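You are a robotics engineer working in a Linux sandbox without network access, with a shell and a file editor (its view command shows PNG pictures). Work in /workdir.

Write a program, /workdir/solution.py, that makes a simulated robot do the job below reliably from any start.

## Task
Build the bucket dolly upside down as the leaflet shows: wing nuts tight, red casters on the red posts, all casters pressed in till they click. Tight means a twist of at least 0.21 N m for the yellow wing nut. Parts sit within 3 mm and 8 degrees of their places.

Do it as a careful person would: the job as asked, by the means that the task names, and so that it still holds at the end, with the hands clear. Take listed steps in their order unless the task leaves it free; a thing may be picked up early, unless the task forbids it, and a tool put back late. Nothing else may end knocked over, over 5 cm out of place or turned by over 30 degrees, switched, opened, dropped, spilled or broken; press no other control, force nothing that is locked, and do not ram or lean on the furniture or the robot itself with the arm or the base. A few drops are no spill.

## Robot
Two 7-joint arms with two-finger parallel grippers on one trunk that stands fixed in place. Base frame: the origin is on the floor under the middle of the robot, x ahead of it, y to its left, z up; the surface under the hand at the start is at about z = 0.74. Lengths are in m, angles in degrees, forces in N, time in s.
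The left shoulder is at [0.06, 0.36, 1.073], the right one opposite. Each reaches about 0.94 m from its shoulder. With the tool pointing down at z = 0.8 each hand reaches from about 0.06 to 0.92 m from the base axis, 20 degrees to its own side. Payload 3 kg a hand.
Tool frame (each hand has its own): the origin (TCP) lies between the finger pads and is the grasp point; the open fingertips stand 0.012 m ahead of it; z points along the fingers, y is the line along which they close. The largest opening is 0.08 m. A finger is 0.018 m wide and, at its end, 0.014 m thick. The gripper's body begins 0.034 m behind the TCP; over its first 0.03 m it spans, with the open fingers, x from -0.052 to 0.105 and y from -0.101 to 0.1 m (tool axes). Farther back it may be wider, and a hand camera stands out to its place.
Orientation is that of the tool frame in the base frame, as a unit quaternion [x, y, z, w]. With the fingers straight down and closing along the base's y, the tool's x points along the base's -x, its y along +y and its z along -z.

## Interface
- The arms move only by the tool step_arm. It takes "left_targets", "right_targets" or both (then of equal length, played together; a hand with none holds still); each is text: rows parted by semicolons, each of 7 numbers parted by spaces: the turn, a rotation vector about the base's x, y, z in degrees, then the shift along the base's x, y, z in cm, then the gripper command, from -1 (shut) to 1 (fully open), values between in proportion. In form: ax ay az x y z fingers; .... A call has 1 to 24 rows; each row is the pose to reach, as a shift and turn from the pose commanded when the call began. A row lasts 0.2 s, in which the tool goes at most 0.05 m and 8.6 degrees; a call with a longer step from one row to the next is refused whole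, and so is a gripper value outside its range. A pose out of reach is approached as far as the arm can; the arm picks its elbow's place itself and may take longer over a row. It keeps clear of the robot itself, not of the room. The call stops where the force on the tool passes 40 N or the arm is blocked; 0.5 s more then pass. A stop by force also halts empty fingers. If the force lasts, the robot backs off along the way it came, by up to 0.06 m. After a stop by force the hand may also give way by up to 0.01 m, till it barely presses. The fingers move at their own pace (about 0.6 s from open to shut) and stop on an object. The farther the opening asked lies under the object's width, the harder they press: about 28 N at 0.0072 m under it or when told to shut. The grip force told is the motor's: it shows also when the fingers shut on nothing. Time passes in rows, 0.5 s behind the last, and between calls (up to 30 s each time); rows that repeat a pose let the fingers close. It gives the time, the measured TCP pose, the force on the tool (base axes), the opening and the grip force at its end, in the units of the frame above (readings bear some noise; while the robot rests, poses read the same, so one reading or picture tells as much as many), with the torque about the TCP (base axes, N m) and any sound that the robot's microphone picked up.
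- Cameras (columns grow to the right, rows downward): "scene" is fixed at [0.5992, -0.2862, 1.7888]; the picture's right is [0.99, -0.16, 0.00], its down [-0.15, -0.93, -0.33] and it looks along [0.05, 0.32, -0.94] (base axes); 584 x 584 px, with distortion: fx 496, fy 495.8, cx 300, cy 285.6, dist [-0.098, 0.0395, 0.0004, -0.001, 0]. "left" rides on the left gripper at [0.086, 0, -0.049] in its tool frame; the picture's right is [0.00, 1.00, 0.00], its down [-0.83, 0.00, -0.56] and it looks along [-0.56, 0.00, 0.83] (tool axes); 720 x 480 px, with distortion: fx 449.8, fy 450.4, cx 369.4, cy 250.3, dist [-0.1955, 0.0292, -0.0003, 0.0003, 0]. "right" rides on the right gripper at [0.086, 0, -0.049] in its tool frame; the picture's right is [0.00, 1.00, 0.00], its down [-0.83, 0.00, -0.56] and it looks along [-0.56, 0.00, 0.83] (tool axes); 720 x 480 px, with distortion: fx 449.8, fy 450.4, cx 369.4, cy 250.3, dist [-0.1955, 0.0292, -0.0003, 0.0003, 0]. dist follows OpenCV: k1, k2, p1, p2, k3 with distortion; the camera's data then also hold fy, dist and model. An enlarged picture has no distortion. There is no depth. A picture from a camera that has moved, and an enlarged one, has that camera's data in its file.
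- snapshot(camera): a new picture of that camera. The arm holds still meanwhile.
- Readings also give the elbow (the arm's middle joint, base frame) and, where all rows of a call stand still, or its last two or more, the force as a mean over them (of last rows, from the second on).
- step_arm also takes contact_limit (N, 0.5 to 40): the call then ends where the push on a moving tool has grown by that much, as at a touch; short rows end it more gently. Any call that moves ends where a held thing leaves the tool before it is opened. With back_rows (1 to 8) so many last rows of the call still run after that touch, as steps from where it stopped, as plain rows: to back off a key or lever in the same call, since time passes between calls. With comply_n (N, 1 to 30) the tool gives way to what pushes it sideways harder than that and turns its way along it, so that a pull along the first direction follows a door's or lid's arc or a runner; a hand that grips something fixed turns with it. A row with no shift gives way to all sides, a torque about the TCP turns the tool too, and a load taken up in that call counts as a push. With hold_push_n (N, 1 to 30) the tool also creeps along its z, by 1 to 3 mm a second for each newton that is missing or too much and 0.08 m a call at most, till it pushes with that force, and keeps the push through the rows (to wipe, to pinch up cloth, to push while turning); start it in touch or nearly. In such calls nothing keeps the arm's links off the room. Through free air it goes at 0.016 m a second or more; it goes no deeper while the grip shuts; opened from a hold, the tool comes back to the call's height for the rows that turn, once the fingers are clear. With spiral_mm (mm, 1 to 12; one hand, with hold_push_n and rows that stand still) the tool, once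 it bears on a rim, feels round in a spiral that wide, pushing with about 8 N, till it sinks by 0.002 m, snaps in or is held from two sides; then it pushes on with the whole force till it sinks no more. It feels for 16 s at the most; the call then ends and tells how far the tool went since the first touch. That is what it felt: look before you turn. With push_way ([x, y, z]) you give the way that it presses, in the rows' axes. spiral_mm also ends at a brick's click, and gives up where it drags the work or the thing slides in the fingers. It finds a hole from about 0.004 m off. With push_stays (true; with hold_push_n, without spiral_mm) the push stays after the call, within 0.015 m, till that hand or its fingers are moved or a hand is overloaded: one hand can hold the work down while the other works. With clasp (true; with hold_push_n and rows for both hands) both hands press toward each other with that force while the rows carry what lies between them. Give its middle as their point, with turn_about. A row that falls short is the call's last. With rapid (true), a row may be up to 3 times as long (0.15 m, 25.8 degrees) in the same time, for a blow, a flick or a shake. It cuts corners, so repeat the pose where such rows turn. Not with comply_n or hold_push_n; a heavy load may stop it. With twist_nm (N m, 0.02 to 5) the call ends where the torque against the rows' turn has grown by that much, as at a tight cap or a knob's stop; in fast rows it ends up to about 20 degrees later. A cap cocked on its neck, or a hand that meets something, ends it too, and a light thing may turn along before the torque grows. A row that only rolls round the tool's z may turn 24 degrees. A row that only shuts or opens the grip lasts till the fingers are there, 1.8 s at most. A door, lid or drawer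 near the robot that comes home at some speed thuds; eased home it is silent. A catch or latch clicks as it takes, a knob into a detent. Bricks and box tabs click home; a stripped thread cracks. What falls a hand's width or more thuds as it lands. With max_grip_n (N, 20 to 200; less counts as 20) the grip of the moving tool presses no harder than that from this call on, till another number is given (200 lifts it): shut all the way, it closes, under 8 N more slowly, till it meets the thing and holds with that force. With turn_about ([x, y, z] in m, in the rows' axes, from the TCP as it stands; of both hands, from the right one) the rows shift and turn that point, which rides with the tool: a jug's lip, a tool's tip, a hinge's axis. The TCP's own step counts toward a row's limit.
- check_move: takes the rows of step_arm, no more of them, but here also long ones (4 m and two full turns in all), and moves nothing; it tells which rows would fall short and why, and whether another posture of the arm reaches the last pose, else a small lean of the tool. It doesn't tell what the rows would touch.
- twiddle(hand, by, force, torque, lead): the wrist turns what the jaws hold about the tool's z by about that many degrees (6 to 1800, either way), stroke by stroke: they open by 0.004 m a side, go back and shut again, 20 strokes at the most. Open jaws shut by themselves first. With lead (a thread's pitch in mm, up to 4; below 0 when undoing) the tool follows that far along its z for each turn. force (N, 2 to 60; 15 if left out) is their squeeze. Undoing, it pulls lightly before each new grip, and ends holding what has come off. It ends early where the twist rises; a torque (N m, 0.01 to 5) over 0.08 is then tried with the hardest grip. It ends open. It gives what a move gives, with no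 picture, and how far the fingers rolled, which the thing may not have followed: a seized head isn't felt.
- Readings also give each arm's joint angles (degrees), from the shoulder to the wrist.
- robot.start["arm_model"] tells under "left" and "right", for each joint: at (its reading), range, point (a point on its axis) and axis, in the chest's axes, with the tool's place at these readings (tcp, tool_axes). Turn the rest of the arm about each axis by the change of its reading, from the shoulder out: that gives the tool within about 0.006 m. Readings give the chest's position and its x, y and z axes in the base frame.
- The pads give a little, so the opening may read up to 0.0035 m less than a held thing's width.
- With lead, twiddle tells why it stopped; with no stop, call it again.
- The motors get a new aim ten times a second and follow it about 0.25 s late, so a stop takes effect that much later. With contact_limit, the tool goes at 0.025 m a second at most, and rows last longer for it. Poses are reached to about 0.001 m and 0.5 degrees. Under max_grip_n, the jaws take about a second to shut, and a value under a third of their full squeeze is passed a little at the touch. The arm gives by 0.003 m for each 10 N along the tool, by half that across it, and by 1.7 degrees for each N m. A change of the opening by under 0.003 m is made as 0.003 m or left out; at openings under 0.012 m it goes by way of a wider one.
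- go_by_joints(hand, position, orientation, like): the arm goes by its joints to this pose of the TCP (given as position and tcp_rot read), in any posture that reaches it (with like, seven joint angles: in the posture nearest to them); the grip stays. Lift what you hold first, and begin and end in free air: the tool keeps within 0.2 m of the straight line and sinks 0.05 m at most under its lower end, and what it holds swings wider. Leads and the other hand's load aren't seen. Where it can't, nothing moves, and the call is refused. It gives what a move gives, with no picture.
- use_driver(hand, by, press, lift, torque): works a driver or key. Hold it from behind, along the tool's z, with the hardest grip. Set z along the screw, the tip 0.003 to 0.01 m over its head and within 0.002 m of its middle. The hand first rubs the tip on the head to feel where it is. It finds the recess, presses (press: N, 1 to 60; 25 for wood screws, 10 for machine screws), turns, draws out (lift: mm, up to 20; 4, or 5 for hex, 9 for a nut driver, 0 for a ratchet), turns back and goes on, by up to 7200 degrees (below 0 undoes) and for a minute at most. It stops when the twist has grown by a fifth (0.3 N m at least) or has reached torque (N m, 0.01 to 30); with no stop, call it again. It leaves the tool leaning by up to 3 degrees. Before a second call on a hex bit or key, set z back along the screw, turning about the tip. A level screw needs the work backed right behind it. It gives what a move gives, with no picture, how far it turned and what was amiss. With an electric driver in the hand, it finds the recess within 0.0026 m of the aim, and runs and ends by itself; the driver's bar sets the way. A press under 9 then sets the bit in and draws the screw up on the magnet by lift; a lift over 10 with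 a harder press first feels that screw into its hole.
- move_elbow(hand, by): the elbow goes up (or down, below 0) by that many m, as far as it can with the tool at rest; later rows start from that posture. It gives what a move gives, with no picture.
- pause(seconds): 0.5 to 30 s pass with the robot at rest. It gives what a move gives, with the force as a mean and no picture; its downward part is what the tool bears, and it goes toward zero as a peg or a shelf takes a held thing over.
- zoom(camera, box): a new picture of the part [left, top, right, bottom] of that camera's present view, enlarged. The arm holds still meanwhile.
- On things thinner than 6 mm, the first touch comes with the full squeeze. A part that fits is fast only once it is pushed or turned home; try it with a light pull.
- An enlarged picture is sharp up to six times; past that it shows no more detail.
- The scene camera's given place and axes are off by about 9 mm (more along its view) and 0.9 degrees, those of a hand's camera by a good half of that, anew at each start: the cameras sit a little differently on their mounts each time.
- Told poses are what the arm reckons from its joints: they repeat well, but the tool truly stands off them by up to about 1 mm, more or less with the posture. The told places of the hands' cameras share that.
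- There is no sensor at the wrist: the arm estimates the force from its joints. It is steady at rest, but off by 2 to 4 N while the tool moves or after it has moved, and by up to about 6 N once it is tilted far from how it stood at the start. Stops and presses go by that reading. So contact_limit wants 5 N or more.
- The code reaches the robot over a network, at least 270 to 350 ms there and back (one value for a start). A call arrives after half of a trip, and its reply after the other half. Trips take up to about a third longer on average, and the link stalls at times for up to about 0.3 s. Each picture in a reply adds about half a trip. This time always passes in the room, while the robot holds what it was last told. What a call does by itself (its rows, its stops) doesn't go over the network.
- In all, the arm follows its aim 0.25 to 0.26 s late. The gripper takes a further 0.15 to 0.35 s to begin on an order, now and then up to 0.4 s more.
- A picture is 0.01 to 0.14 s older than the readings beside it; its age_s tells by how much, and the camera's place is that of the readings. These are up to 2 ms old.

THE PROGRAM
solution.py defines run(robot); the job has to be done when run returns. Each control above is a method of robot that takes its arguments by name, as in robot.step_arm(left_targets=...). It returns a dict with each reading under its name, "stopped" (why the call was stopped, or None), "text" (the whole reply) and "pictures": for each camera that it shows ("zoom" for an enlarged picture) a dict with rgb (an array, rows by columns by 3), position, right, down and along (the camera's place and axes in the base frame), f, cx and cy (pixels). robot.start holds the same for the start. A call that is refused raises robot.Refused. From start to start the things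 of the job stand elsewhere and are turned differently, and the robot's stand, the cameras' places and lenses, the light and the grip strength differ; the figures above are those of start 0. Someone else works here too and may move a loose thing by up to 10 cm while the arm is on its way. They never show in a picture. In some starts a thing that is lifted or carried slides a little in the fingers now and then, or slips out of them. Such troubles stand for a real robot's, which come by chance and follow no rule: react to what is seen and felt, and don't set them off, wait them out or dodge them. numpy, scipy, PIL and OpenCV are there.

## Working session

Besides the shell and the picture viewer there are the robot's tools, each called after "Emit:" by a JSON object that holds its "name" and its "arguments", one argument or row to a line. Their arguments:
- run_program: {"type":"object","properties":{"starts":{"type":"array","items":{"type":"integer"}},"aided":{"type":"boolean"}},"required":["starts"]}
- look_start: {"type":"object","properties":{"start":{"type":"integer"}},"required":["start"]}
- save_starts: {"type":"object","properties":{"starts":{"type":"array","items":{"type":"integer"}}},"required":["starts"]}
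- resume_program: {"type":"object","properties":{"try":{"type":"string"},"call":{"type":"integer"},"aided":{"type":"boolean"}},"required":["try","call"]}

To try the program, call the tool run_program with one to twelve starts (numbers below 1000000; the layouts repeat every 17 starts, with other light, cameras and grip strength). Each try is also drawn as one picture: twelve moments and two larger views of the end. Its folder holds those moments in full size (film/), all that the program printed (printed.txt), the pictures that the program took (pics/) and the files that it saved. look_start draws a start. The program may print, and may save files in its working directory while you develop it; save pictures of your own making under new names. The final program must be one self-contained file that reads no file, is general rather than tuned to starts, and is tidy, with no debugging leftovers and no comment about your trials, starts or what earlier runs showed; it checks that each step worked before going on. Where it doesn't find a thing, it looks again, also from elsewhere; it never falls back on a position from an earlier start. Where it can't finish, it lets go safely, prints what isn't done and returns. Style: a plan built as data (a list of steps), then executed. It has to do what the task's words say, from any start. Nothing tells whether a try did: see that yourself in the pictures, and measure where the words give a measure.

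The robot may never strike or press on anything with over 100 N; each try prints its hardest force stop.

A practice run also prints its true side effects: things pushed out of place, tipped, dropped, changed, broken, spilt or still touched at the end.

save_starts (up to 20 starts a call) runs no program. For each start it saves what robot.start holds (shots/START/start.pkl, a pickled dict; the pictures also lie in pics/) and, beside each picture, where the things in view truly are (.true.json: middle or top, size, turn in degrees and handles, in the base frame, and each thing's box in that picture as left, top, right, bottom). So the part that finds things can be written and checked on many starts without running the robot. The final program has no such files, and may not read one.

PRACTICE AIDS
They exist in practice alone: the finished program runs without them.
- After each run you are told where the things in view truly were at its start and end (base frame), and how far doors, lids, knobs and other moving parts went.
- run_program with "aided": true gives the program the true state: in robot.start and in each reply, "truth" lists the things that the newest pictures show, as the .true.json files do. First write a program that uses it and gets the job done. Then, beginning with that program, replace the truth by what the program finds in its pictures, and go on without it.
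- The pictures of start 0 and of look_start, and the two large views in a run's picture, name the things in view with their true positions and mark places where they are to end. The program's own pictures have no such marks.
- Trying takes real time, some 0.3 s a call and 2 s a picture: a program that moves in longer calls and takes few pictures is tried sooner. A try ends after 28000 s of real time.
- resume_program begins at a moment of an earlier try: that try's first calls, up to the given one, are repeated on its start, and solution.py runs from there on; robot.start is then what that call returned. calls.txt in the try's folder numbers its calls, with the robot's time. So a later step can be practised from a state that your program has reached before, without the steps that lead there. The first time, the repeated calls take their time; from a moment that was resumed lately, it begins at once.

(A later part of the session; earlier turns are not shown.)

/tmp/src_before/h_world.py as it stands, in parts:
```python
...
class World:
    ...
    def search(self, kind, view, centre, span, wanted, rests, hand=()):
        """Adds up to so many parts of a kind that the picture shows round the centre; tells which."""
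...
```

Emit:
{"name": "run_program", "arguments": {
  "starts": [200,201,202,203,204,205,206,207,208]
}}

```text
start 200: the program ran to its end; ended at 1173 s after 534 calls; force stops 3, the hardest at 40 N; side effects: none; picture: runs/031_start200/film.png
truly, at the start (base frame, m): dolly base middle [0.788, -0.074, 0.773], turned 90.0 degrees; three-armed brace middle [0.81, 0.22, 0.755], turned -90.0 degrees; white caster socket middle [0.584, 0.21, 0.76], turned 86.0 degrees; white caster socket middle [0.732, 0.315, 0.756], turned 127.0 degrees; white caster socket middle [0.6, 0.17, 0.76], turned -90.0 degrees; white caster socket middle [0.653, 0.316, 0.756], turned 136.0 degrees; white caster socket middle [0.68, 0.228, 0.76], turned 133.0 degrees; yellow wing nut middle [0.778, 0.317, 0.749], turned 170.0 degrees; yellow wing nut middle [0.604, 0.323, 0.749], turned -115.0 degrees; yellow wing nut middle [0.705, 0.17, 0.753], turned 0.0 degrees; grey caster middle [0.602, -0.298, 0.791], turned -90.0 degrees; red caster middle [0.664, -0.37, 0.757], turned 68.0 degrees; grey caster middle [0.755, -0.389, 0.758], turned 170.0 degrees; grey caster middle [0.799, -0.289, 0.791], turned 164.0 degrees; red caster middle [0.858, -0.298, 0.791], turned -90.0 degrees; teal caster tray middle [0.73, -0.295, 0.757], turned -90.0 degrees
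truly, at the end (base frame, m): dolly base middle [0.696, 0.0, 0.773], turned 82.0 degrees; three-armed brace middle [0.694, 0.0, 0.787], turned 81.0 degrees; white caster socket middle [0.649, -0.123, 0.798], turned 82.0 degrees; white caster socket middle [0.687, 0.132, 0.798], turned 130.0 degrees; white caster socket middle [0.576, 0.018, 0.798], turned -92.0 degrees; white caster socket middle [0.805, -0.096, 0.798], turned 16.0 degrees; white caster socket middle [0.829, 0.061, 0.798], turned 52.0 degrees; yellow wing nut middle [0.73, -0.056, 0.791], turned 135.0 degrees; yellow wing nut middle [0.652, 0.007, 0.791], turned -148.0 degrees; yellow wing nut middle [0.745, 0.044, 0.791], turned -43.0 degrees; grey caster middle [0.65, -0.133, 0.831], turned -83.0 degrees; red caster middle [0.818, 0.065, 0.831], turned 157.0 degrees; grey caster middle [0.565, 0.017, 0.831], turned -173.0 degrees; grey caster middle [0.676, 0.133, 0.831], turned 171.0 degrees; red caster middle [0.807, -0.107, 0.831], turned -83.0 degrees
tighten wing nut 1: stopped in row 4 (left hand): the force on the tool passed its limit at 40 N (the readings are from after the stop); the commanded pose is now the measured one
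stand the casters in the sockets, red on red: stopped in row 4 (right hand): the held thing left the tool; the commanded pose is now the measured one
The dolly is built.

start 201: the program ran to its end; ended at 1189 s after 511 calls; force stops 1, the hardest at 40 N; side effects: none; picture: runs/031_start201/film.png
truly, at the start (base frame, m): dolly base middle [0.814, -0.093, 0.773], turned -91.0 degrees; three-armed brace middle [0.86, 0.17, 0.755], turned -90.0 degrees; white caster socket middle [0.737, 0.265, 0.756], turned 149.0 degrees; white caster socket middle [0.65, 0.17, 0.76], turned -90.0 degrees; white caster socket middle [0.65, 0.12, 0.76], turned -90.0 degrees; white caster socket middle [0.693, 0.156, 0.76], turned 179.0 degrees; white caster socket middle [0.797, 0.264, 0.756], turned -140.0 degrees; yellow wing nut middle [0.657, 0.289, 0.749], turned 57.0 degrees; yellow wing nut middle [0.755, 0.17, 0.753], turned 0.0 degrees; yellow wing nut middle [0.755, 0.12, 0.753], turned 0.0 degrees; grey caster middle [0.652, -0.348, 0.791], turned -90.0 degrees; red caster middle [0.813, -0.378, 0.77], turned 5.0 degrees; grey caster middle [0.815, -0.414, 0.759], turned 70.0 degrees; grey caster middle [0.946, -0.269, 0.755], turned 26.0 degrees; red caster middle [0.846, -0.303, 0.766], turned -154.0 degrees; teal caster tray middle [0.78, -0.345, 0.757], turned -90.0 degrees
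truly, at the end (base frame, m): dolly base middle [0.727, -0.151, 0.773], turned -94.0 degrees; three-armed brace middle [0.729, -0.152, 0.787], turned -94.0 degrees; white caster socket middle [0.612, -0.063, 0.798], turned 143.0 degrees; white caster socket middle [0.746, -0.281, 0.798], turned -95.0 degrees; white caster socket middle [0.765, -0.025, 0.798], turned -94.0 degrees; white caster socket middle [0.849, -0.16, 0.798], turned 176.0 degrees; white caster socket middle [0.599, -0.221, 0.798], turned -146.0 degrees; yellow wing nut middle [0.682, -0.198, 0.791], turned 94.0 degrees; yellow wing nut middle [0.689, -0.098, 0.791], turned -37.0 degrees; yellow wing nut middle [0.772, -0.154, 0.791], turned -132.0 degrees; grey caster middle [0.765, -0.036, 0.831], turned -94.0 degrees; red caster middle [0.602, -0.232, 0.831], turned -80.0 degrees; grey caster middle [0.838, -0.159, 0.831], turned 176.0 degrees; grey caster middle [0.736, -0.283, 0.831], turned -169.0 degrees; red caster middle [0.601, -0.065, 0.831], turned -169.0 degrees
The dolly is built.

start 202: the program ran to its end; ended at 1227 s after 509 calls; force stops 0; side effects: none; picture: runs/031_start202/film.png
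truly, at the start (base frame, m): dolly base middle [0.748, -0.021, 0.773], turned -89.0 degrees; three-armed brace middle [0.81, 0.27, 0.755], turned -90.0 degrees; white caster socket middle [0.647, 0.368, 0.756], turned 34.0 degrees; white caster socket middle [0.572, 0.369, 0.756], turned -8.0 degrees; white caster socket middle [0.6, 0.22, 0.76], turned -90.0 degrees; white caster socket middle [0.657, 0.301, 0.76], turned -25.0 degrees; white caster socket middle [0.718, 0.389, 0.756], turned -107.0 degrees; yellow wing nut middle [0.799, 0.385, 0.749], turned -104.0 degrees; yellow wing nut middle [0.72, 0.301, 0.753], turned -30.0 degrees; yellow wing nut middle [0.705, 0.22, 0.753], turned 0.0 degrees; grey caster middle [0.602, -0.248, 0.791], turned -90.0 degrees; red caster middle [0.666, -0.248, 0.791], turned -90.0 degrees; grey caster middle [0.755, -0.329, 0.755], turned -41.0 degrees; grey caster middle [0.794, -0.248, 0.791], turned -90.0 degrees; red caster middle [0.899, -0.298, 0.763], turned 154.0 degrees; grey socket tray middle [0.73, 0.27, 0.748], turned -90.0 degrees
truly, at the end (base frame, m): dolly base middle [0.665, -0.059, 0.773], turned -97.0 degrees; three-armed brace middle [0.666, -0.059, 0.787], turned -98.0 degrees; white caster socket middle [0.786, -0.074, 0.798], turned -5.0 degrees; white caster socket middle [0.677, -0.19, 0.798], turned -37.0 degrees; yellow wing nut middle [0.617, -0.103, 0.791], turned -127.0 degrees; yellow wing nut middle [0.629, -0.004, 0.791], turned -71.0 degrees; yellow wing nut middle [0.709, -0.064, 0.791], turned -25.0 degrees; grey caster middle [0.676, -0.201, 0.831], turned -98.0 degrees; red caster middle [0.552, 0.024, 0.831], turned -97.0 degrees; grey caster middle [0.699, 0.064, 0.831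], turned -173.0 degrees; grey caster middle [0.785, -0.085, 0.831], turned -97.0 degrees; red caster middle [0.535, -0.133, 0.831], turned -82.0 degrees
set the wing nuts on the studs: the nut isn't in the fingers as meant
The dolly is built.

start 203: the program ran to its end; ended at 1153 s after 495 calls; force stops 1, the hardest at 40 N; side effects: none; picture: runs/031_start203/film.png
truly, at the start (base frame, m): dolly base middle [0.754, -0.059, 0.773], turned -90.0 degrees; three-armed brace middle [0.81, 0.22, 0.755], turned -90.0 degrees; white caster socket middle [0.83, 0.336, 0.756], turned -1.0 degrees; white caster socket middle [0.6, 0.22, 0.76], turned -90.0 degrees; white caster socket middle [0.6, 0.17, 0.76], turned -90.0 degrees; white caster socket middle [0.629, 0.273, 0.76], turned -23.0 degrees; white caster socket middle [0.585, 0.282, 0.76], turned -102.0 degrees; yellow wing nut middle [0.72, 0.29, 0.753], turned -49.0 degrees; yellow wing nut middle [0.641, 0.317, 0.749], turned -14.0 degrees; yellow wing nut middle [0.705, 0.17, 0.753], turned 0.0 degrees; grey caster middle [0.602, -0.298, 0.791], turned -90.0 degrees; red caster middle [0.693, -0.288, 0.76], turned 159.0 degrees; grey caster middle [0.676, -0.381, 0.756], turned -19.0 degrees; grey caster middle [0.794, -0.298, 0.791], turned -90.0 degrees; red caster middle [0.875, -0.272, 0.766], turned -177.0 degrees; grey socket tray middle [0.73, 0.22, 0.748], turned -90.0 degrees
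truly, at the end (base frame, m): dolly base middle [0.696, -0.099, 0.773], turned -97.0 degrees; three-armed brace middle [0.698, -0.099, 0.787], turned -97.0 degrees; white caster socket middle [0.566, -0.163, 0.798], turned 7.0 degrees; yellow wing nut middle [0.649, -0.144, 0.791], turned -75.0 degrees; yellow wing nut middle [0.741, -0.105, 0.791], turned -55.0 degrees; yellow wing nut middle [0.661, -0.044, 0.791], turned -30.0 degrees; grey caster middle [0.816, -0.125, 0.831], turned -97.0 degrees; red caster middle [0.574, -0.007, 0.831], turned -172.0 degrees; grey caster middle [0.699, -0.234, 0.831], turned -157.0 degrees; grey caster middle [0.739, 0.014, 0.831], turned -96.0 degrees; red caster middle [0.557, -0.17, 0.831], turned -142.0 degrees
set the wing nuts on the studs: the nut isn't in the fingers as meant
The dolly is built.

start 204: the program ran to its end; ended at 1385 s after 584 calls; force stops 1, the hardest at 40 N; side effects: none; picture: runs/031_start204/film.png
truly, at the start (base frame, m): dolly base middle [0.737, -0.006, 0.773], turned 3.0 degrees; three-armed brace middle [0.81, 0.27, 0.755], turned -90.0 degrees; white caster socket middle [0.847, 0.375, 0.756], turned -90.0 degrees; white caster socket middle [0.69, 0.387, 0.756], turned 63.0 degrees; white caster socket middle [0.6, 0.22, 0.76], turned -90.0 degrees; white caster socket middle [0.617, 0.269, 0.76], turned 17.0 degrees; white caster socket middle [0.556, 0.254, 0.756], turned 74.0 degrees; yellow wing nut middle [0.575, 0.385, 0.749], turned -83.0 degrees; yellow wing nut middle [0.743, 0.384, 0.749], turned 135.0 degrees; yellow wing nut middle [0.705, 0.22, 0.753], turned 0.0 degrees; grey caster middle [0.602, -0.248, 0.791], turned -90.0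 degrees; red caster middle [0.806, -0.344, 0.756], turned 5.0 degrees; grey caster middle [0.726, -0.271, 0.759], turned 46.0 degrees; grey caster middle [0.834, -0.248, 0.76], turned 0.0 degrees; red caster middle [0.917, -0.274, 0.756], turned -45.0 degrees; grey socket tray middle [0.73, 0.27, 0.748], turned -90.0 degrees
truly, at the end (base frame, m): dolly base middle [0.736, 0.008, 0.773], turned 2.0 degrees; three-armed brace middle [0.75, -0.013, 0.787], turned -119.0 degrees; white caster socket middle [0.864, 0.04, 0.798], turned -96.0 degrees; white caster socket middle [0.819, -0.112, 0.798], turned 16.0 degrees; yellow wing nut middle [0.735, 0.053, 0.791], turned -117.0 degrees; yellow wing nut middle [0.687, -0.036, 0.791], turned 117.0 degrees; yellow wing nut middle [0.788, -0.033, 0.791], turned -8.0 degrees; grey caster middle [0.733, 0.119, 0.831], turned -88.0 degrees; red caster middle [0.809, -0.107, 0.831], turned 152.0 degrees; grey caster middle [0.596, 0.032, 0.831], turned -178.0 degrees; grey caster middle [0.858, 0.049, 0.831], turned 121.0 degrees; red caster middle [0.661, -0.128, 0.831], turned -88.0 degrees
bring far parts nearer: the red caster isn't where it was
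tighten wing nut 1: stopped in row 4 (left hand): the force on the tool passed its limit at 40 N (the readings are from after the stop); the commanded pose is now the measured one
stand the casters in the sockets, red on red: stopped in row 3 (right hand): the held thing left the tool; the commanded pose is now the measured one
The dolly is built.

start 205: the program ran to its end; ended at 1084 s after 449 calls; force stops 2, the hardest at 40 N; side effects: none; picture: runs/031_start205/film.png
truly, at the start (base frame, m): dolly base middle [0.686, -0.046, 0.773], turned -91.0 degrees; three-armed brace middle [0.824, 0.211, 0.755], turned -92.0 degrees; white caster socket middle [0.757, 0.339, 0.756], turned 113.0 degrees; white caster socket middle [0.6, 0.268, 0.76], turned -158.0 degrees; white caster socket middle [0.613, 0.168, 0.76], turned -92.0 degrees; white caster socket middle [0.562, 0.336, 0.756], turned -92.0 degrees; white caster socket middle [0.622, 0.338, 0.756], turned 16.0 degrees; yellow wing nut middle [0.726, 0.287, 0.753], turned 0.0 degrees; yellow wing nut middle [0.735, 0.242, 0.753], turned -167.0 degrees; yellow wing nut middle [0.718, 0.164, 0.753], turned -2.0 degrees; grey caster middle [0.603, -0.295, 0.791], turned -93.0 degrees; red caster middle [0.708, -0.38, 0.756], turned -144.0 degrees; grey caster middle [0.731, -0.302, 0.791], turned -93.0 degrees; grey caster middle [0.795, -0.306, 0.791], turned -93.0 degrees; red caster middle [0.859, -0.31, 0.791], turned -93.0 degrees; grey socket tray middle [0.744, 0.214, 0.748], turned -92.0 degrees
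truly, at the end (base frame, m): dolly base middle [0.679, -0.066, 0.773], turned -99.0 degrees; three-armed brace middle [0.681, -0.066, 0.787], turned -98.0 degrees; white caster socket middle [0.687, -0.198, 0.798], turned -91.0 degrees; white caster socket middle [0.8, -0.085, 0.798], turned 51.0 degrees; yellow wing nut middle [0.724, -0.073, 0.791], turned -30.0 degrees; yellow wing nut middle [0.646, -0.01, 0.791], turned 154.0 degrees; yellow wing nut middle [0.63, -0.11, 0.791], turned -31.0 degrees; grey caster middle [0.798, -0.096, 0.831], turned -99.0 degrees; red caster middle [0.537, -0.132, 0.831], turned -143.0 degrees; grey caster middle [0.726, 0.045, 0.831], turned -99.0 degrees; grey caster middle [0.686, -0.209, 0.831], turned -99.0 degrees; red caster middle [0.569, 0.02, 0.831], turned -98.0 degrees
The dolly is built.

start 206: the program ran to its end; ended at 1081 s after 462 calls; force stops 1, the hardest at 40 N; side effects: none; picture: runs/031_start206/film.png
truly, at the start (base frame, m): dolly base middle [0.793, -0.103, 0.773], turned -96.0 degrees; three-armed brace middle [0.86, 0.17, 0.755], turned -90.0 degrees; white caster socket middle [0.65, 0.22, 0.76], turned -90.0 degrees; white caster socket middle [0.65, 0.17, 0.76], turned -90.0 degrees; white caster socket middle [0.65, 0.12, 0.76], turned -90.0 degrees; white caster socket middle [0.764, 0.183, 0.76], turned 41.0 degrees; white caster socket middle [0.702, 0.151, 0.76], turned -99.0 degrees; yellow wing nut middle [0.697, 0.286, 0.749], turned 32.0 degrees; yellow wing nut middle [0.793, 0.284, 0.749], turned 134.0 degrees; yellow wing nut middle [0.755, 0.12, 0.753], turned 0.0 degrees; grey caster middle [0.648, -0.345, 0.791], turned -94.0 degrees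; red caster middle [0.725, -0.432, 0.757], turned -168.0 degrees; grey caster middle [0.726, -0.362, 0.76], turned 78.0 degrees; grey caster middle [0.841, -0.392, 0.761], turned -110.0 degrees; red caster middle [0.951, -0.325, 0.76], turned 165.0 degrees; grey socket tray middle [0.78, 0.17, 0.748], turned -90.0 degrees
truly, at the end (base frame, m): dolly base middle [0.713, -0.147, 0.773], turned -101.0 degrees; three-armed brace middle [0.716, -0.147, 0.787], turned -101.0 degrees; white caster socket middle [0.578, -0.201, 0.798], turned 138.0 degrees; yellow wing nut middle [0.757, -0.155, 0.791], turned 92.0 degrees; yellow wing nut middle [0.662, -0.188, 0.791], turned 87.0 degrees; yellow wing nut middle [0.682, -0.089, 0.791], turned -33.0 degrees; grey caster middle [0.831, -0.181, 0.831], turned -99.0 degrees; red caster middle [0.599, -0.04, 0.831], turned 154.0 degrees; grey caster middle [0.706, -0.276, 0.831], turned 169.0 degrees; grey caster middle [0.755, -0.024, 0.831], turned 169.0 degrees; red caster middle [0.582, -0.212, 0.831], turned -71.0 degrees
The dolly is built.

start 207: the program ran to its end; ended at 1086 s after 472 calls; force stops 2, the hardest at 40 N; side effects: none; picture: runs/031_start207/film.png
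truly, at the start (base frame, m): dolly base middle [0.71, -0.149, 0.773], turned 177.0 degrees; three-armed brace middle [0.81, 0.12, 0.755], turned -90.0 degrees; white caster socket middle [0.661, 0.234, 0.756], turned -171.0 degrees; white caster socket middle [0.715, 0.114, 0.76], turned 139.0 degrees; white caster socket middle [0.6, 0.07, 0.76], turned -90.0 degrees; white caster socket middle [0.65, 0.17, 0.76], turned -90.0 degrees; white caster socket middle [0.642, 0.087, 0.76], turned -104.0 degrees; yellow wing nut middle [0.584, 0.132, 0.753], turned 67.0 degrees; yellow wing nut middle [0.727, 0.237, 0.749], turned -40.0 degrees; yellow wing nut middle [0.705, 0.07, 0.753], turned 0.0 degrees; grey caster middle [0.602, -0.398, 0.791], turned -90.0 degrees; red caster middle [0.811, -0.497, 0.756], turned 116.0 degrees; grey caster middle [0.729, -0.426, 0.76], turned -114.0 degrees; grey caster middle [0.794, -0.398, 0.791], turned -90.0 degrees; red caster middle [0.858, -0.398, 0.791], turned -90.0 degrees; grey socket tray middle [0.73, 0.12, 0.748], turned -90.0 degrees
truly, at the end (base frame, m): dolly base middle [0.713, -0.155, 0.773], turned 172.0 degrees; three-armed brace middle [0.712, -0.157, 0.787], turned 172.0 degrees; white caster socket middle [0.836, -0.201, 0.798], turned -95.0 degrees; yellow wing nut middle [0.706, -0.2, 0.791], turned 18.0 degrees; yellow wing nut middle [0.669, -0.107, 0.791], turned -75.0 degrees; yellow wing nut middle [0.768, -0.121, 0.791], turned -27.0 degrees; grey caster middle [0.834, -0.212, 0.831], turned -98.0 degrees; red caster middle [0.641, -0.019, 0.831], turned 157.0 degrees; grey caster middle [0.571, -0.17, 0.831], turned -157.0 degrees; grey caster middle [0.694, -0.287, 0.831], turned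 -98.0 degrees; red caster middle [0.817, -0.052, 0.831], turned -38.0 degrees
The dolly is built.

start 208: the program ran to its end; ended at 1316 s after 529 calls; force stops 0; side effects: none; picture: runs/031_start208/film.png
truly, at the start (base frame, m): dolly base middle [0.715, -0.16, 0.773], turned -85.0 degrees; three-armed brace middle [0.81, 0.12, 0.755], turned -90.0 degrees; white caster socket middle [0.649, 0.12, 0.76], turned -43.0 degrees; white caster socket middle [0.612, 0.216, 0.756], turned 35.0 degrees; white caster socket middle [0.6, 0.07, 0.76], turned -90.0 degrees; white caster socket middle [0.664, 0.186, 0.76], turned -10.0 degrees; white caster socket middle [0.71, 0.171, 0.76], turned -52.0 degrees; yellow wing nut middle [0.696, 0.238, 0.749], turned 23.0 degrees; yellow wing nut middle [0.755, 0.234, 0.749], turned -11.0 degrees; yellow wing nut middle [0.705, 0.07, 0.753], turned 0.0 degrees; grey caster middle [0.602, -0.398, 0.791], turned -90.0 degrees; red caster middle [0.666, -0.398, 0.791], turned -90.0 degrees; grey caster middle [0.783, -0.368, 0.76], turned -93.0 degrees; grey caster middle [0.809, -0.432, 0.76], turned -119.0 degrees; red caster middle [0.913, -0.439, 0.756], turned 106.0 degrees; grey socket tray middle [0.73, 0.12, 0.748], turned -90.0 degrees
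truly, at the end (base frame, m): dolly base middle [0.709, -0.171, 0.773], turned -90.0 degrees; three-armed brace middle [0.71, -0.171, 0.787], turned -89.0 degrees; white caster socket middle [0.831, -0.17, 0.798], turned 33.0 degrees; white caster socket middle [0.739, -0.299, 0.798], turned -11.0 degrees; white caster socket middle [0.587, -0.25, 0.798], turned 165.0 degrees; yellow wing nut middle [0.754, -0.17, 0.791], turned 113.0 degrees; yellow wing nut middle [0.667, -0.221, 0.791], turned -38.0 degrees; yellow wing nut middle [0.667, -0.121, 0.791], turned -17.0 degrees; grey caster middle [0.831, -0.181, 0.831], turned -89.0 degrees; red caster middle [0.587, -0.103, 0.831], turned -88.0 degrees; grey caster middle [0.731, -0.291, 0.831], turned 136.0 degrees; grey caster middle [0.726, -0.039, 0.831], turned 165.0 degrees; red caster middle [0.577, -0.254, 0.831], turned -165.0 degrees
bring far parts nearer: stopped in row 5 (right hand): the held thing left the tool; the commanded pose is now the measured one
set the wing nuts on the studs: the nut isn't in the fingers as meant
The dolly is built.
```

```bash
cd /workdir; for s in 200 201 202 203 204 205 206 207 208; do echo "-- $s"; grep -n "TROUBLE\|Traceback\|^end" runs/031_start$s/log.txt | cut -c1-200; done; ls runs/031_start200
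```

```text
-- 200
153:  TROUBLE stopped in row 4 (left hand): the force on the tool passed its limit at 40 N (the readings are from after the stop); the commanded pose is now the measured one
478:  TROUBLE stopped in row 4 (right hand): the held thing left the tool; the commanded pose is now the measured one
590:end [call 534, t 1169, real 2381, cpu 194]
-- 201
579:end [call 511, t 1185, real 2481, cpu 257]
-- 202
138:  TROUBLE the nut isn't in the fingers as meant
579:end [call 509, t 1222, real 2450, cpu 240]
-- 203
92:  TROUBLE the nut isn't in the fingers as meant
563:end [call 495, t 1148, real 2361, cpu 218]
-- 204
50:  TROUBLE the red caster isn't where it was
178:  TROUBLE stopped in row 4 (left hand): the force on the tool passed its limit at 40 N (the readings are from after the stop); the commanded pose is now the measured one
549:  TROUBLE stopped in row 3 (right hand): the held thing left the tool; the commanded pose is now the measured one
642:end [call 584, t 1381, real 2905, cpu 274]
-- 205
507:end [call 449, t 1080, real 2594, cpu 160]
-- 206
525:end [call 462, t 1077, real 2291, cpu 189]
-- 207
522:end [call 472, t 1082, real 2296, cpu 170]
-- 208
41:  TROUBLE stopped in row 5 (right hand): the held thing left the tool; the commanded pose is now the measured one
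134:  TROUBLE the nut isn't in the fingers as meant
608:end [call 529, t 1312, real 2742, cpu 267]
calls.txt
film
film.png
held
log.txt
ov
pics
printed.txt
solution.py
st
```

View /workdir/runs/031_start200/film.png

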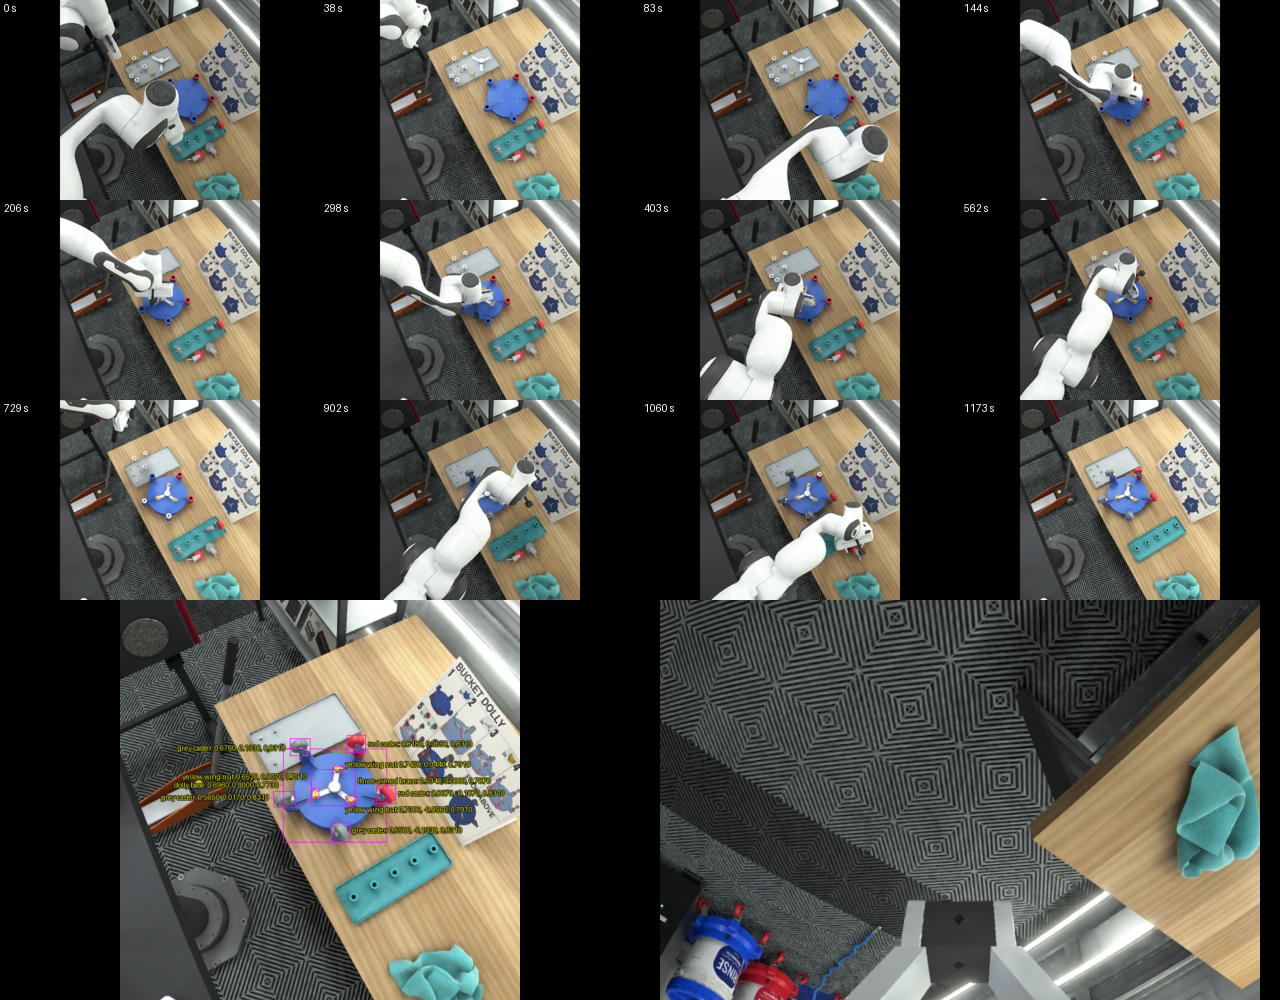

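```bash
cd /workdir; sed -n 140,175p runs/031_start200/log.txt | cut -c1-260; echo; sed -n 165,182p runs/031_start204/log.txt | cut -c1-260
```

```text
    #126 snapshot {'camera': 'left'}
  review base:0.84 | base [676.0, -16.8, 739.5] yaw 88.3 tilt 0.0 [0s]
  seen nut q 0.89 [617.7, -15.7, 782.6] yaw -104.3 tilt 0.0  hand yaw -108.9
    #129 step l 4 {'contact_limit': 8.0}   p [0.6185, -0.0154, 0.8025] yaw -104.1 F [0.6, -0.1, 0.2] Tz 0.04 w 0.0375
    shut w 0.0147 F [-0.2, -0.5, 0.9]
    #131 step l 4 {'hold_push_n': 21.0}   p [0.6189, -0.0158, 0.8025] yaw -104.1 F [-5.8, 4.4, 21.7] Tz 0.06 w 0.0147
    #132 step l 10 {'twist_nm': 0.3, 'hold_push_n': 21.0}   p [0.6196, -0.016, 0.8019] yaw 141.0 F [-4.1, 4.9, 19.4] Tz 0.1 w 0.0147
    #135 snapshot {'camera': 'left'}
  review base:0.87 socket:0.40 | base [677.3, -18.1, 739.2] yaw 88.5 tilt 0.0 [1s]
  seen nut q 0.93 [619.0, -16.3, 782.3] yaw 141.5 tilt 0.3  hand yaw 141.0
    #138 step l 4 {'contact_limit': 8.0}   p [0.619, -0.0157, 0.8023] yaw -38.5 F [0.6, -1.4, -0.7] Tz -0.05 w 0.0377
    shut w 0.0147 F [-0.7, -0.3, 0.8]
    #140 step l 4 {'hold_push_n': 21.0} stopped in row 4 (left hand): the force on the tool passed its limit at 40 N (the readings are from after the   p [0.6203, -0.0167, 0.8019] yaw -38.5 F [-0.2, 1.2, 0.6] Tz -0.05 w 0.0147
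  TROUBLE stopped in row 4 (left hand): the force on the tool passed its limit at 40 N (the readings are from after the stop); the commanded pose is now the measured one
== get clear [call 140, t 337, real 644, cpu 54]
== find the parts [call 142, t 340, real 650, cpu 54]
    #144 snapshot {'camera': 'scene'}
    #145 zoom {'camera': 'scene', 'box': [206, 162, 460, 416]}
    #146 zoom {'camera': 'scene', 'box': [153, 71, 388, 306]}
    #147 zoom {'camera': 'scene', 'box': [267, 267, 543, 543]}
== tighten wing nut 1 [call 147, t 344, real 672, cpu 61]
  room right -74 226
    #148 go_b r 1 {'hand': 'right', 'like': [0.0, 14.0, 0.0, 108.0, 0.0, 58.0, -45.0]}   p [0.6798, -0.3607, 1.03] yaw 44.8 F [0.4, -0.5, 0.8] Tz -0.18 w 0.0798 J [-2.6, 14.5, 2.8, 105.5, -0.8, 60.2, -44.3]
    #150 snapshot {'camera': 'right'}
  review base:0.85 socket t:0.68 | base [679.5, -20.3, 738.9] yaw 88.6 tilt 0.0 [1s]
  seen nut q 0.91 [621.3, -18.7, 782.0] yaw 141.7 tilt 0.3  hand yaw 141.7
    #152 step r 4 {'contact_limit': 8.0}   p [0.6207, -0.0175, 0.8023] yaw 141.7 F [0.3, 0.2, 1.0] Tz -0.05 w 0.0382
    shut w 0.0147 F [0.4, -0.1, 1.9]
    #154 step r 4 {'hold_push_n': 21.0}   p [0.6216, -0.0177, 0.8028] yaw 141.7 F [-5.8, -4.3, 20.4] Tz -0.11 w 0.0147
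    #155 step r 18 {'twist_nm': 0.3, 'hold_push_n': 21.0}   p [0.6231, -0.0188, 0.8013] yaw -63.8 F [-3.3, -4.6, 22.2] Tz -0.14 w 0.0147
    #158 snapshot {'camera': 'right'}
  review base:0.71 | base [681.1, -19.4, 739.0] yaw 88.6 tilt 0.0 [1s]
  seen nut q 0.90 [623.1, -18.1, 781.8] yaw -63.4 tilt 0.1  hand yaw -63.7
    #161 step r 4 {'contact_limit': 8.0}   p [0.6235, -0.0191, 0.8024] yaw 116.7 F [0.7, -1.8, 1.0] Tz -0.13 w 0.0377
    shut w 0.0147 F [0.7, -1.4, 0.3]
    #163 step r 4 {'hold_push_n': 21.0}   p [0.624, -0.0184, 0.8023] yaw 116.7 F [-9.3, -5.2, 26.3] Tz -0.13 w 0.0147

    #133 step l 4 {'contact_limit': 8.0}   p [0.6585, 0.0787, 0.8071] yaw -30.3 F [0.5, -0.8, -1.0] Tz -0.06 w 0.0378
    shut w 0.0148 F [0.8, -0.5, -0.7]
    #142 snapshot {'camera': 'left'}
  review base:0.85 socket:0.85 | base [662.5, 20.1, 739.6] yaw 3.1 tilt 0.0 [0s]
  seen nut q 0.87 [658.9, 78.6, 784.3] yaw 154.9 tilt 0.2  hand yaw 149.7
    #145 step l 4 {'contact_limit': 8.0}   p [0.6591, 0.08, 0.8034] yaw -25.2 F [-0.5, -0.4, -0.4] Tz 0.26 w 0.0378
    shut w 0.0148 F [0.3, -0.8, -0.3]
    #152 snapshot {'camera': 'left'}
  review base:0.86 socket t:0.73 socket:0.85 | base [661.6, 20.9, 739.6] yaw 3.1 tilt 0.0 [1s]
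  seen nut q 0.91 [658.0, 79.3, 782.3] yaw 156.7 tilt 0.2  hand yaw 155.0
    #155 step l 4 {'contact_limit': 8.0}   p [0.6576, 0.0798, 0.8011] yaw -23.5 F [-1.0, -0.1, -0.6] Tz -0.05 w 0.0378
    shut w 0.0148 F [-0.8, -1.1, -1.3]
    #157 step l 4 {'hold_push_n': 21.0} stopped in row 4 (left hand): the force on the tool passed its limit at 40 N (the readings are from after the   p [0.6584, 0.0794, 0.8018] yaw -23.5 F [-1.2, 0.4, -0.9] Tz -0.07 w 0.0148
  TROUBLE stopped in row 4 (left hand): the force on the tool passed its limit at 40 N (the readings are from after the stop); the commanded pose is now the measured one
== get clear [call 157, t 399, real 799, cpu 102]
== find the parts [call 159, t 402, real 806, cpu 102]
    #161 snapshot {'camera': 'scene'}
    #162 zoom {'camera': 'scene', 'box': [230, 193, 463, 426]}
```

```bash
cd /workdir; cat src/g_arm.py
```

```text
# ---------------------------------------------------------------- the arms

class Trouble(Exception):
    """Something went wrong that another attempt may mend."""


CAMERA_IN_TOOL = pose(np.array([Y, unit([-0.8273, 0, -0.5619]), unit([-0.5619, 0, 0.8273])]).T, (0.086, 0, -0.0488))
UPPER_ARM, FOREARM, FOREARM_KINK, WRIST_OFFSET, WRIST_TO_TOOL = 0.3266, 0.3928, np.radians(12.1), 0.088, 0.207
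TWIST_MIDDLE, TWIST_RANGE = -45.0, 158.0
READY_JOINTS, PARKED_JOINTS = (0, 14, 0, 108, 0, 58, -45), (-25, -33, -23, 147, -14, 65, 11)
WIDEST = 0.08
ROW_SHIFT, ROW_TURN, ROW_ROLL, MOST_ROWS = 0.045, 8.0, 22.6, 21

FINGER = Shape([prism([(0, -34), (27, -34), (27, -24), (14, 12), (0, 12)], -9.5, 9.5, "grey", pose(np.array([Y, Z, X]).T))], 10)

Posture = namedtuple("Posture", "wrist forearm hinge slack bend twist")


def pointing(yaw, lean=(0.0, 0.0)):
    """The tool turned by yaw about the vertical, then leant by so many degrees toward x and y."""
    return turn((lean[1], -lean[0], 0), 1) @ turn(Z, yaw) @ DOWN


def yaw_and_lean(tool):
    z = tool[:3, 2]
    return heading(aligning(z, -Z) @ -tool[:3, 0]), unit(z[:2]) * angle_between(z, -Z)


def straight(start, goal, stride=ROW_SHIFT):
    """Poses a row apart that lead from start to goal."""
    count = int(np.ceil(max(length(goal[:3, 3] - start[:3, 3]) / stride, turn_between(start, goal) / ROW_TURN, 1)))
    return [blend(start, goal, (k + 1) / count) for k in range(count)]


def near(a, b, distance, degrees):
    return length(a[:3, 3] - b[:3, 3]) < distance and turn_between(a, b) < degrees


class Camera:
    def __init__(self, name, shake):
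        self.name, self.shake = name, shake
        self.mount, self.cast = np.eye(4), np.zeros(2)

    def take(self, robot, box=None):
        if box is None:
            return View(robot.snapshot(camera=self.name)["pictures"][self.name], self)
        return View(robot.zoom(camera=self.name, box=[int(v) for v in box])["pictures"]["zoom"], self)


class Arm:
    def __init__(self, robot, name):
        self.robot, self.name = robot, name
        self.side = 1 if name == "left" else -1
        self.shoulder = np.array([0.06, 0.36 * self.side, 1.073])
        self.parking = pose(pointing(50 * self.side), (0.3, 0.65 * self.side, 1.08))
        self.ready = pose(pointing(TWIST_MIDDLE * self.side), (0.68, 0.36 * self.side, 1.03))
        self.camera = Camera(name, ARM_ERROR)
        self.snaps, self.opening, self.fell_short = 0, WIDEST, False
        self.note(robot.start)

    def note(self, reply):
        self.pose = pose(Rotation.from_quat(reply[self.name + "_tcp_rot"]).as_matrix(), reply[self.name + "_position"])
        self.measured = self.pose
        self.width = reply[self.name + "_width"]
        self.squeeze = reply[self.name + "_gripper_force"]
        self.force = np.array(reply[self.name + "_ft_force"])
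        self.joints = np.array(reply[self.name + "_joint angles"])
        self.snaps += any(sound in str(reply.get("heard", "")) for sound in ("snap", "click"))

    def posture(self, tools, swivel=0.0):
        """With the elbow up or swivelled aside: the wrist's place and axes, the reach to spare, the wrist's bend and twist."""
        x, z = tools[..., :3, 0], tools[..., :3, 2]
        flange = tools[..., :3, 3] - WRIST_TO_TOOL * z
        forearm = unit(flange - self.shoulder)
        for _ in range(5):
            ahead = unit(forearm - np.sum(forearm * z, axis=-1, keepdims=True) * z)
            wrist = flange - WRIST_OFFSET * ahead
            span = np.linalg.norm(wrist - self.shoulder, axis=-1, keepdims=True)
            along = (wrist - self.shoulder) / span
            cosine = (FOREARM ** 2 + span ** 2 - UPPER_ARM ** 2) / (2 * FOREARM * span)
            dip = np.arccos(np.clip(cosine, -1, 1)) + FOREARM_KINK
            up = unit(Z - along[..., 2:] * along)
            if swivel:
                up = np.cos(swivel) * up + np.sin(swivel) * np.cross(along, up)
            forearm = np.cos(dip) * along - np.sin(dip) * up
        bend = np.degrees(np.arcsin(np.clip(np.sum(forearm * ahead, axis=-1), -1, 1)))
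        outward = np.sum(ahead * unit((flange - self.shoulder) * (1, 1, 0)), axis=-1)
        twist = self.side * np.degrees(np.arctan2(np.sum(np.cross(ahead, x) * z, axis=-1), -np.sum(ahead * x, axis=-1)))
        return Posture(wrist, forearm, np.cross(ahead, z), UPPER_ARM + FOREARM - span[..., 0],
                       np.where(outward > -0.2, bend, -bend), wrapped(twist - TWIST_MIDDLE))

    def reaches(self, tools, spare=0.0):
        posture = self.posture(tools)
        return ((posture.slack > (3 + spare) * MM) & (posture.bend > 10 + 2 * spare)
                & (np.abs(posture.twist) < TWIST_RANGE - 2 * spare))

    def inward(self, point):
        return unit((self.shoulder - point) * (1, 1, 0))

    def raised(self, tool, height):
        """The tool at that height or above, drawn in as far as the reach demands."""
        if height <= tool[2, 3]:
            return tool
        tool = shift(z=height - tool[2, 3]) @ tool
        return shift(*max(0.0, 1.2 * (4 * MM - self.posture(tool).slack)) * self.inward(tool[:3, 3])) @ tool

    def fingers(self):
        """The fingers as shapes that hide things from the camera."""
        return [(FINGER, self.pose @ spin(Z, angle) @ shift(y=self.width / 2)) for angle in (0, 180)]

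    @staticmethod
    def rows_text(steps):
        return "; ".join(" ".join(f"{v:.4f}" for v in (*rotation, *(100 * np.asarray(move)), 2 * opening / WIDEST - 1))
                         for rotation, move, opening in steps)

    def steps_to(self, poses):
        return [(Rotation.from_matrix(p[:3, :3] @ self.pose[:3, :3].T).as_rotvec(degrees=True),
                 p[:3, 3] - self.pose[:3, 3], self.opening) for p in poses]

    def play(self, steps, **options):
        """Runs rows of (turn, shift, opening); tells whether a limit that was asked for ended them."""
        rotation, move, opening = steps[-1]
        aim = pose(turn(rotation, 1) @ self.pose[:3, :3], self.pose[:3, 3] + move)
        reply = self.robot.step_arm(**{self.name + "_targets": self.rows_text(steps)}, **options)
        self.note(reply)
        self.opening = opening
        stopped = reply["stopped"] or ""
        if "out of reach" in reply["text"]:
            self.fell_short = True
            raise Trouble(f"the {self.name} arm fell short")
        if stopped and not any(words in stopped for words in ("asked", "it sank")) and "twist_nm" not in options:
            raise Trouble(stopped)
        if not stopped and "hold_push_n" not in options and near(self.pose, aim, 2.5 * MM, 2):
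            self.pose = aim
        return bool(stopped)

    def follow(self, poses):
        """Goes along the poses through free air, and makes sure that it got there."""
        for part in np.array_split(np.array(poses), int(np.ceil(len(poses) / MOST_ROWS))):
            rows = [row for a, b in zip([self.pose, *part], part) for row in ([b] if near(a, b, 0.0495, 8.5) else straight(a, b))]
            if len(rows) > MOST_ROWS + 3:
                self.follow(rows)
            else:
                self.play(self.steps_to(rows))
            if not near(self.pose, part[-1], 0.012, 5):
                self.fell_short = True
                raise Trouble(f"the {self.name} hand was held up")

    def home_in(self, goal):
        """Makes up for what the last move missed."""
        self.pose = self.measured
        if not near(self.pose, goal, 0.5 * MM, 0.5):
            self.go(goal)

    def go(self, goal, stride=ROW_SHIFT):
        if goal is not self.pose:
            self.follow(straight(self.pose, goal, stride))

    def go_by_joints(self, goal, like=None):
        options = {} if like is None else {"like": [float(angle) for angle in like]}
        self.note(self.robot.go_by_joints(hand=self.name, position=goal[:3, 3].tolist(),
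                                          orientation=Rotation.from_matrix(goal[:3, :3]).as_quat().tolist(), **options))

    def unfold(self):
        """Brings the arm into its usual posture; rows that start with the shoulder leaning back may flip it."""
        for _ in range(5):
            with contextlib.suppress(Trouble):
                self.go(self.raised(self.pose, TABLE + 0.26))
                break
        if self.pose[2, 3] < TABLE + 0.2:
            raise Trouble(f"the {self.name} hand doesn't get up")
        self.fell_short = False
        self.go_by_joints(self.ready, READY_JOINTS)

    def feel(self, goal, limit=8.0):
        """Goes to the goal until it meets something; tells how far short it stayed."""
        for _ in range(5):
            before = length(goal[:3, 3] - self.pose[:3, 3])
            if not self.play(self.steps_to(straight(self.pose, goal, max(0.005, before / MOST_ROWS))), contact_limit=limit):
                return 0.0
            left = length(goal[:3, 3] - self.pose[:3, 3])
            if left < 1.2 * MM or before - left < 1.5 * MM:
                break
        return left

    def grip(self, opening):
        self.play([(np.zeros(3), np.zeros(3), float(np.clip(opening, 0, WIDEST)))])

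    @staticmethod
    def roll_steps(start, end, opening, rise=(0.0, 0.0), rate=ROW_ROLL):
        """Rows that turn the upright tool from one angle and height to another."""
        shares = np.linspace(0, 1, int(np.ceil(abs(end - start) / rate + 1e-6)) + 1)[1:]
        return [((start + k * (end - start)) * Z, (rise[0] + k * (rise[1] - rise[0])) * Z, opening) for k in shares]

    def look(self):
        view = self.camera.take(self.robot)
        self.pose = view.told @ inverse(CAMERA_IN_TOOL)
        return view

    def facing(self, point, distance, yaw, lean=(0.0, 0.0)):
        """The tool pose at which the hand's camera looks at the point from that far."""
        rotation = pointing(yaw, lean)
        return pose(rotation, point - rotation @ (distance * CAMERA_IN_TOOL[:3, 2] + CAMERA_IN_TOOL[:3, 3]))

    def swings(self, start, goal):
        """Ways from start to goal for which the arm's joints suffice: direct or drawn in, either way round."""
        (yaw, lean), (last_yaw, last_lean) = yaw_and_lean(start), yaw_and_lean(goal)
        short = wrapped(last_yaw - yaw)
        for swing, drawn_in in itertools.product((short, short - np.copysign(360, short)), (0, 0.03, 0.06, 0.15)):
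            way = goal[:3, 3] - start[:3, 3]
            count = int(np.ceil(max((length(way) + 2 * drawn_in) / ROW_SHIFT,
                                    np.hypot(swing, length(last_lean - lean)) / ROW_TURN, 1)))
            poses = []
            for share in np.linspace(0, 1, count + 1):
                at, bulge = start[:3, 3] + share * way, np.sin(np.pi * share)
                at = at + drawn_in * bulge * self.inward(at)
                leaning = (lean + share * (last_lean - lean)) * (1 - bulge * min(drawn_in / 0.1, 1))
                poses.append(pose(pointing(yaw + share * swing, leaning), at))
            if count == 1 or self.reaches(np.array(poses[1:-1]), -2).all():
                yield np.array(poses)
```

```bash
cd /workdir; grep -h "step . 4 {'hold_push_n'" runs/0[23]*_start*/log.txt | python -c "
import sys,re,collections
import numpy as np
F=[];n=0
for l in sys.stdin:
    if 'stopped' in l: n+=1; continue
    m=re.search(r'F \[(.*?)\]',l); f=np.array([float(x) for x in m.group(1).split(',')]); p=float(re.search(r'hold_push_n.: ([\d.]+)',l).group(1))
    F.append((p,f[2],np.hypot(f[0],f[1]),np.linalg.norm(f)))
F=np.array(F); print(len(F),n); print(np.percentile(F,[0,5,25,50,75,95,100],axis=0).round(1))
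"; grep -n "force on the tool passed" runs/0[23]*_start*/log.txt | grep "#" | cut -c1-110; sed -n 128,141p runs/031_start200/calls.txt | cut -c1-250
```

```text
207 2
[[17.2 16.3  3.4 17.2]
 [17.8 17.2  4.5 18.2]
 [20.5 19.1  5.9 20.2]
 [21.  20.3  6.9 21.4]
 [21.  21.1  7.8 22.3]
 [21.  22.3  9.8 23.9]
 [21.  26.3 11.3 28.4]]
runs/023_start102/log.txt:502:    #470 step r 1 {} stopped in row 1 (right hand): the force on the tool passed
runs/023_start102/log.txt:544:    #510 step r 1 {} stopped in row 1 (right hand): the force on the tool passed
runs/024_start115/log.txt:473:    #429 step r 1 {} stopped in row 1 (right hand): the force on the tool passed
runs/024_start116/log.txt:524:    #479 step r 1 {} stopped in row 1 (right hand): the force on the tool passed
runs/025_start120/log.txt:463:    #433 step r 1 {} stopped in row 1 (right hand): the force on the tool passed
runs/025_start121/log.txt:503:    #469 step r 1 {} stopped in row 1 (right hand): the force on the tool passed
runs/025_start122/log.txt:509:    #457 step r 1 {} stopped in row 1 (right hand): the force on the tool passed
runs/025_start124/log.txt:212:    #225 step r 22 {'twist_nm': 0.3, 'hold_push_n': 21.0} stopped in row 7 (righ
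runs/027_start129/log.txt:516:    #471 step r 1 {} stopped in row 1 (right hand): the force on the tool passed
runs/027_start130/log.txt:515:    #474 step r 1 {} stopped in row 1 (right hand): the force on the tool passed
runs/027_start130/log.txt:524:    #482 step r 1 {} stopped in row 1 (right hand): the force on the tool passed
runs/027_start135/log.txt:531:    #486 step r 1 {} stopped in row 1 (right hand): the force on the tool passed
runs/027_start136/log.txt:222:    #206 step l 5 {'twist_nm': 0.5, 'hold_push_n': 21.0} stopped in row 5 (left 
runs/027_start136/log.txt:549:    #514 step r 1 {} stopped in row 1 (right hand): the force on the tool passed
runs/027_start140/log.txt:256:    #238 step r 5 {'twist_nm': 0.5, 'hold_push_n': 21.0} stopped in row 4 (right
runs/027_start140/log.txt:294:    #288 step r 5 {'twist_nm': 0.5, 'hold_push_n': 21.0} stopped in row 3 (right
runs/031_start200/log.txt:152:    #140 step l 4 {'hold_push_n': 21.0} stopped in row 4 (left hand): the force 
runs/031_start200/log.txt:540:    #485 step r 1 {} stopped in row 1 (right hand): the force on the tool passed
runs/031_start200/log.txt:583:    #528 step l 1 {} stopped in row 1 (left hand): the force on the tool passed 
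runs/031_start201/log.txt:561:    #494 step r 1 {} stopped in row 1 (right hand): the force on the tool passed
runs/031_start203/log.txt:537:    #470 step r 1 {} stopped in row 1 (right hand): the force on the tool passed
runs/031_start204/log.txt:177:    #157 step l 4 {'hold_push_n': 21.0} stopped in row 4 (left hand): the force 
runs/031_start205/log.txt:491:    #435 step r 1 {} stopped in row 1 (right hand): the force on the tool passed
runs/031_start205/log.txt:500:    #443 step r 1 {} stopped in row 1 (right hand): the force on the tool passed
runs/031_start206/log.txt:499:    #437 step r 1 {} stopped in row 1 (right hand): the force on the tool passed
runs/031_start207/log.txt:232:    #251 step r 16 {'twist_nm': 0.3, 'hold_push_n': 20.46} stopped in row 3 (rig
runs/031_start207/log.txt:506:    #457 step r 1 {} stopped in row 1 (right hand): the force on the tool passed
128 316.1 s step_arm
129 317.7 s step_arm
130 319.1 s step_arm
131 320.7 s step_arm
132 323.5 s step_arm
133 325.8 s step_arm
134 327.0 s step_arm
135 327.3 s snapshot
136 330.8 s step_arm
137 332.0 s step_arm
138 333.6 s step_arm
139 335.0 s step_arm
140 336.6 s step_arm
141 338.0 s step_arm
```

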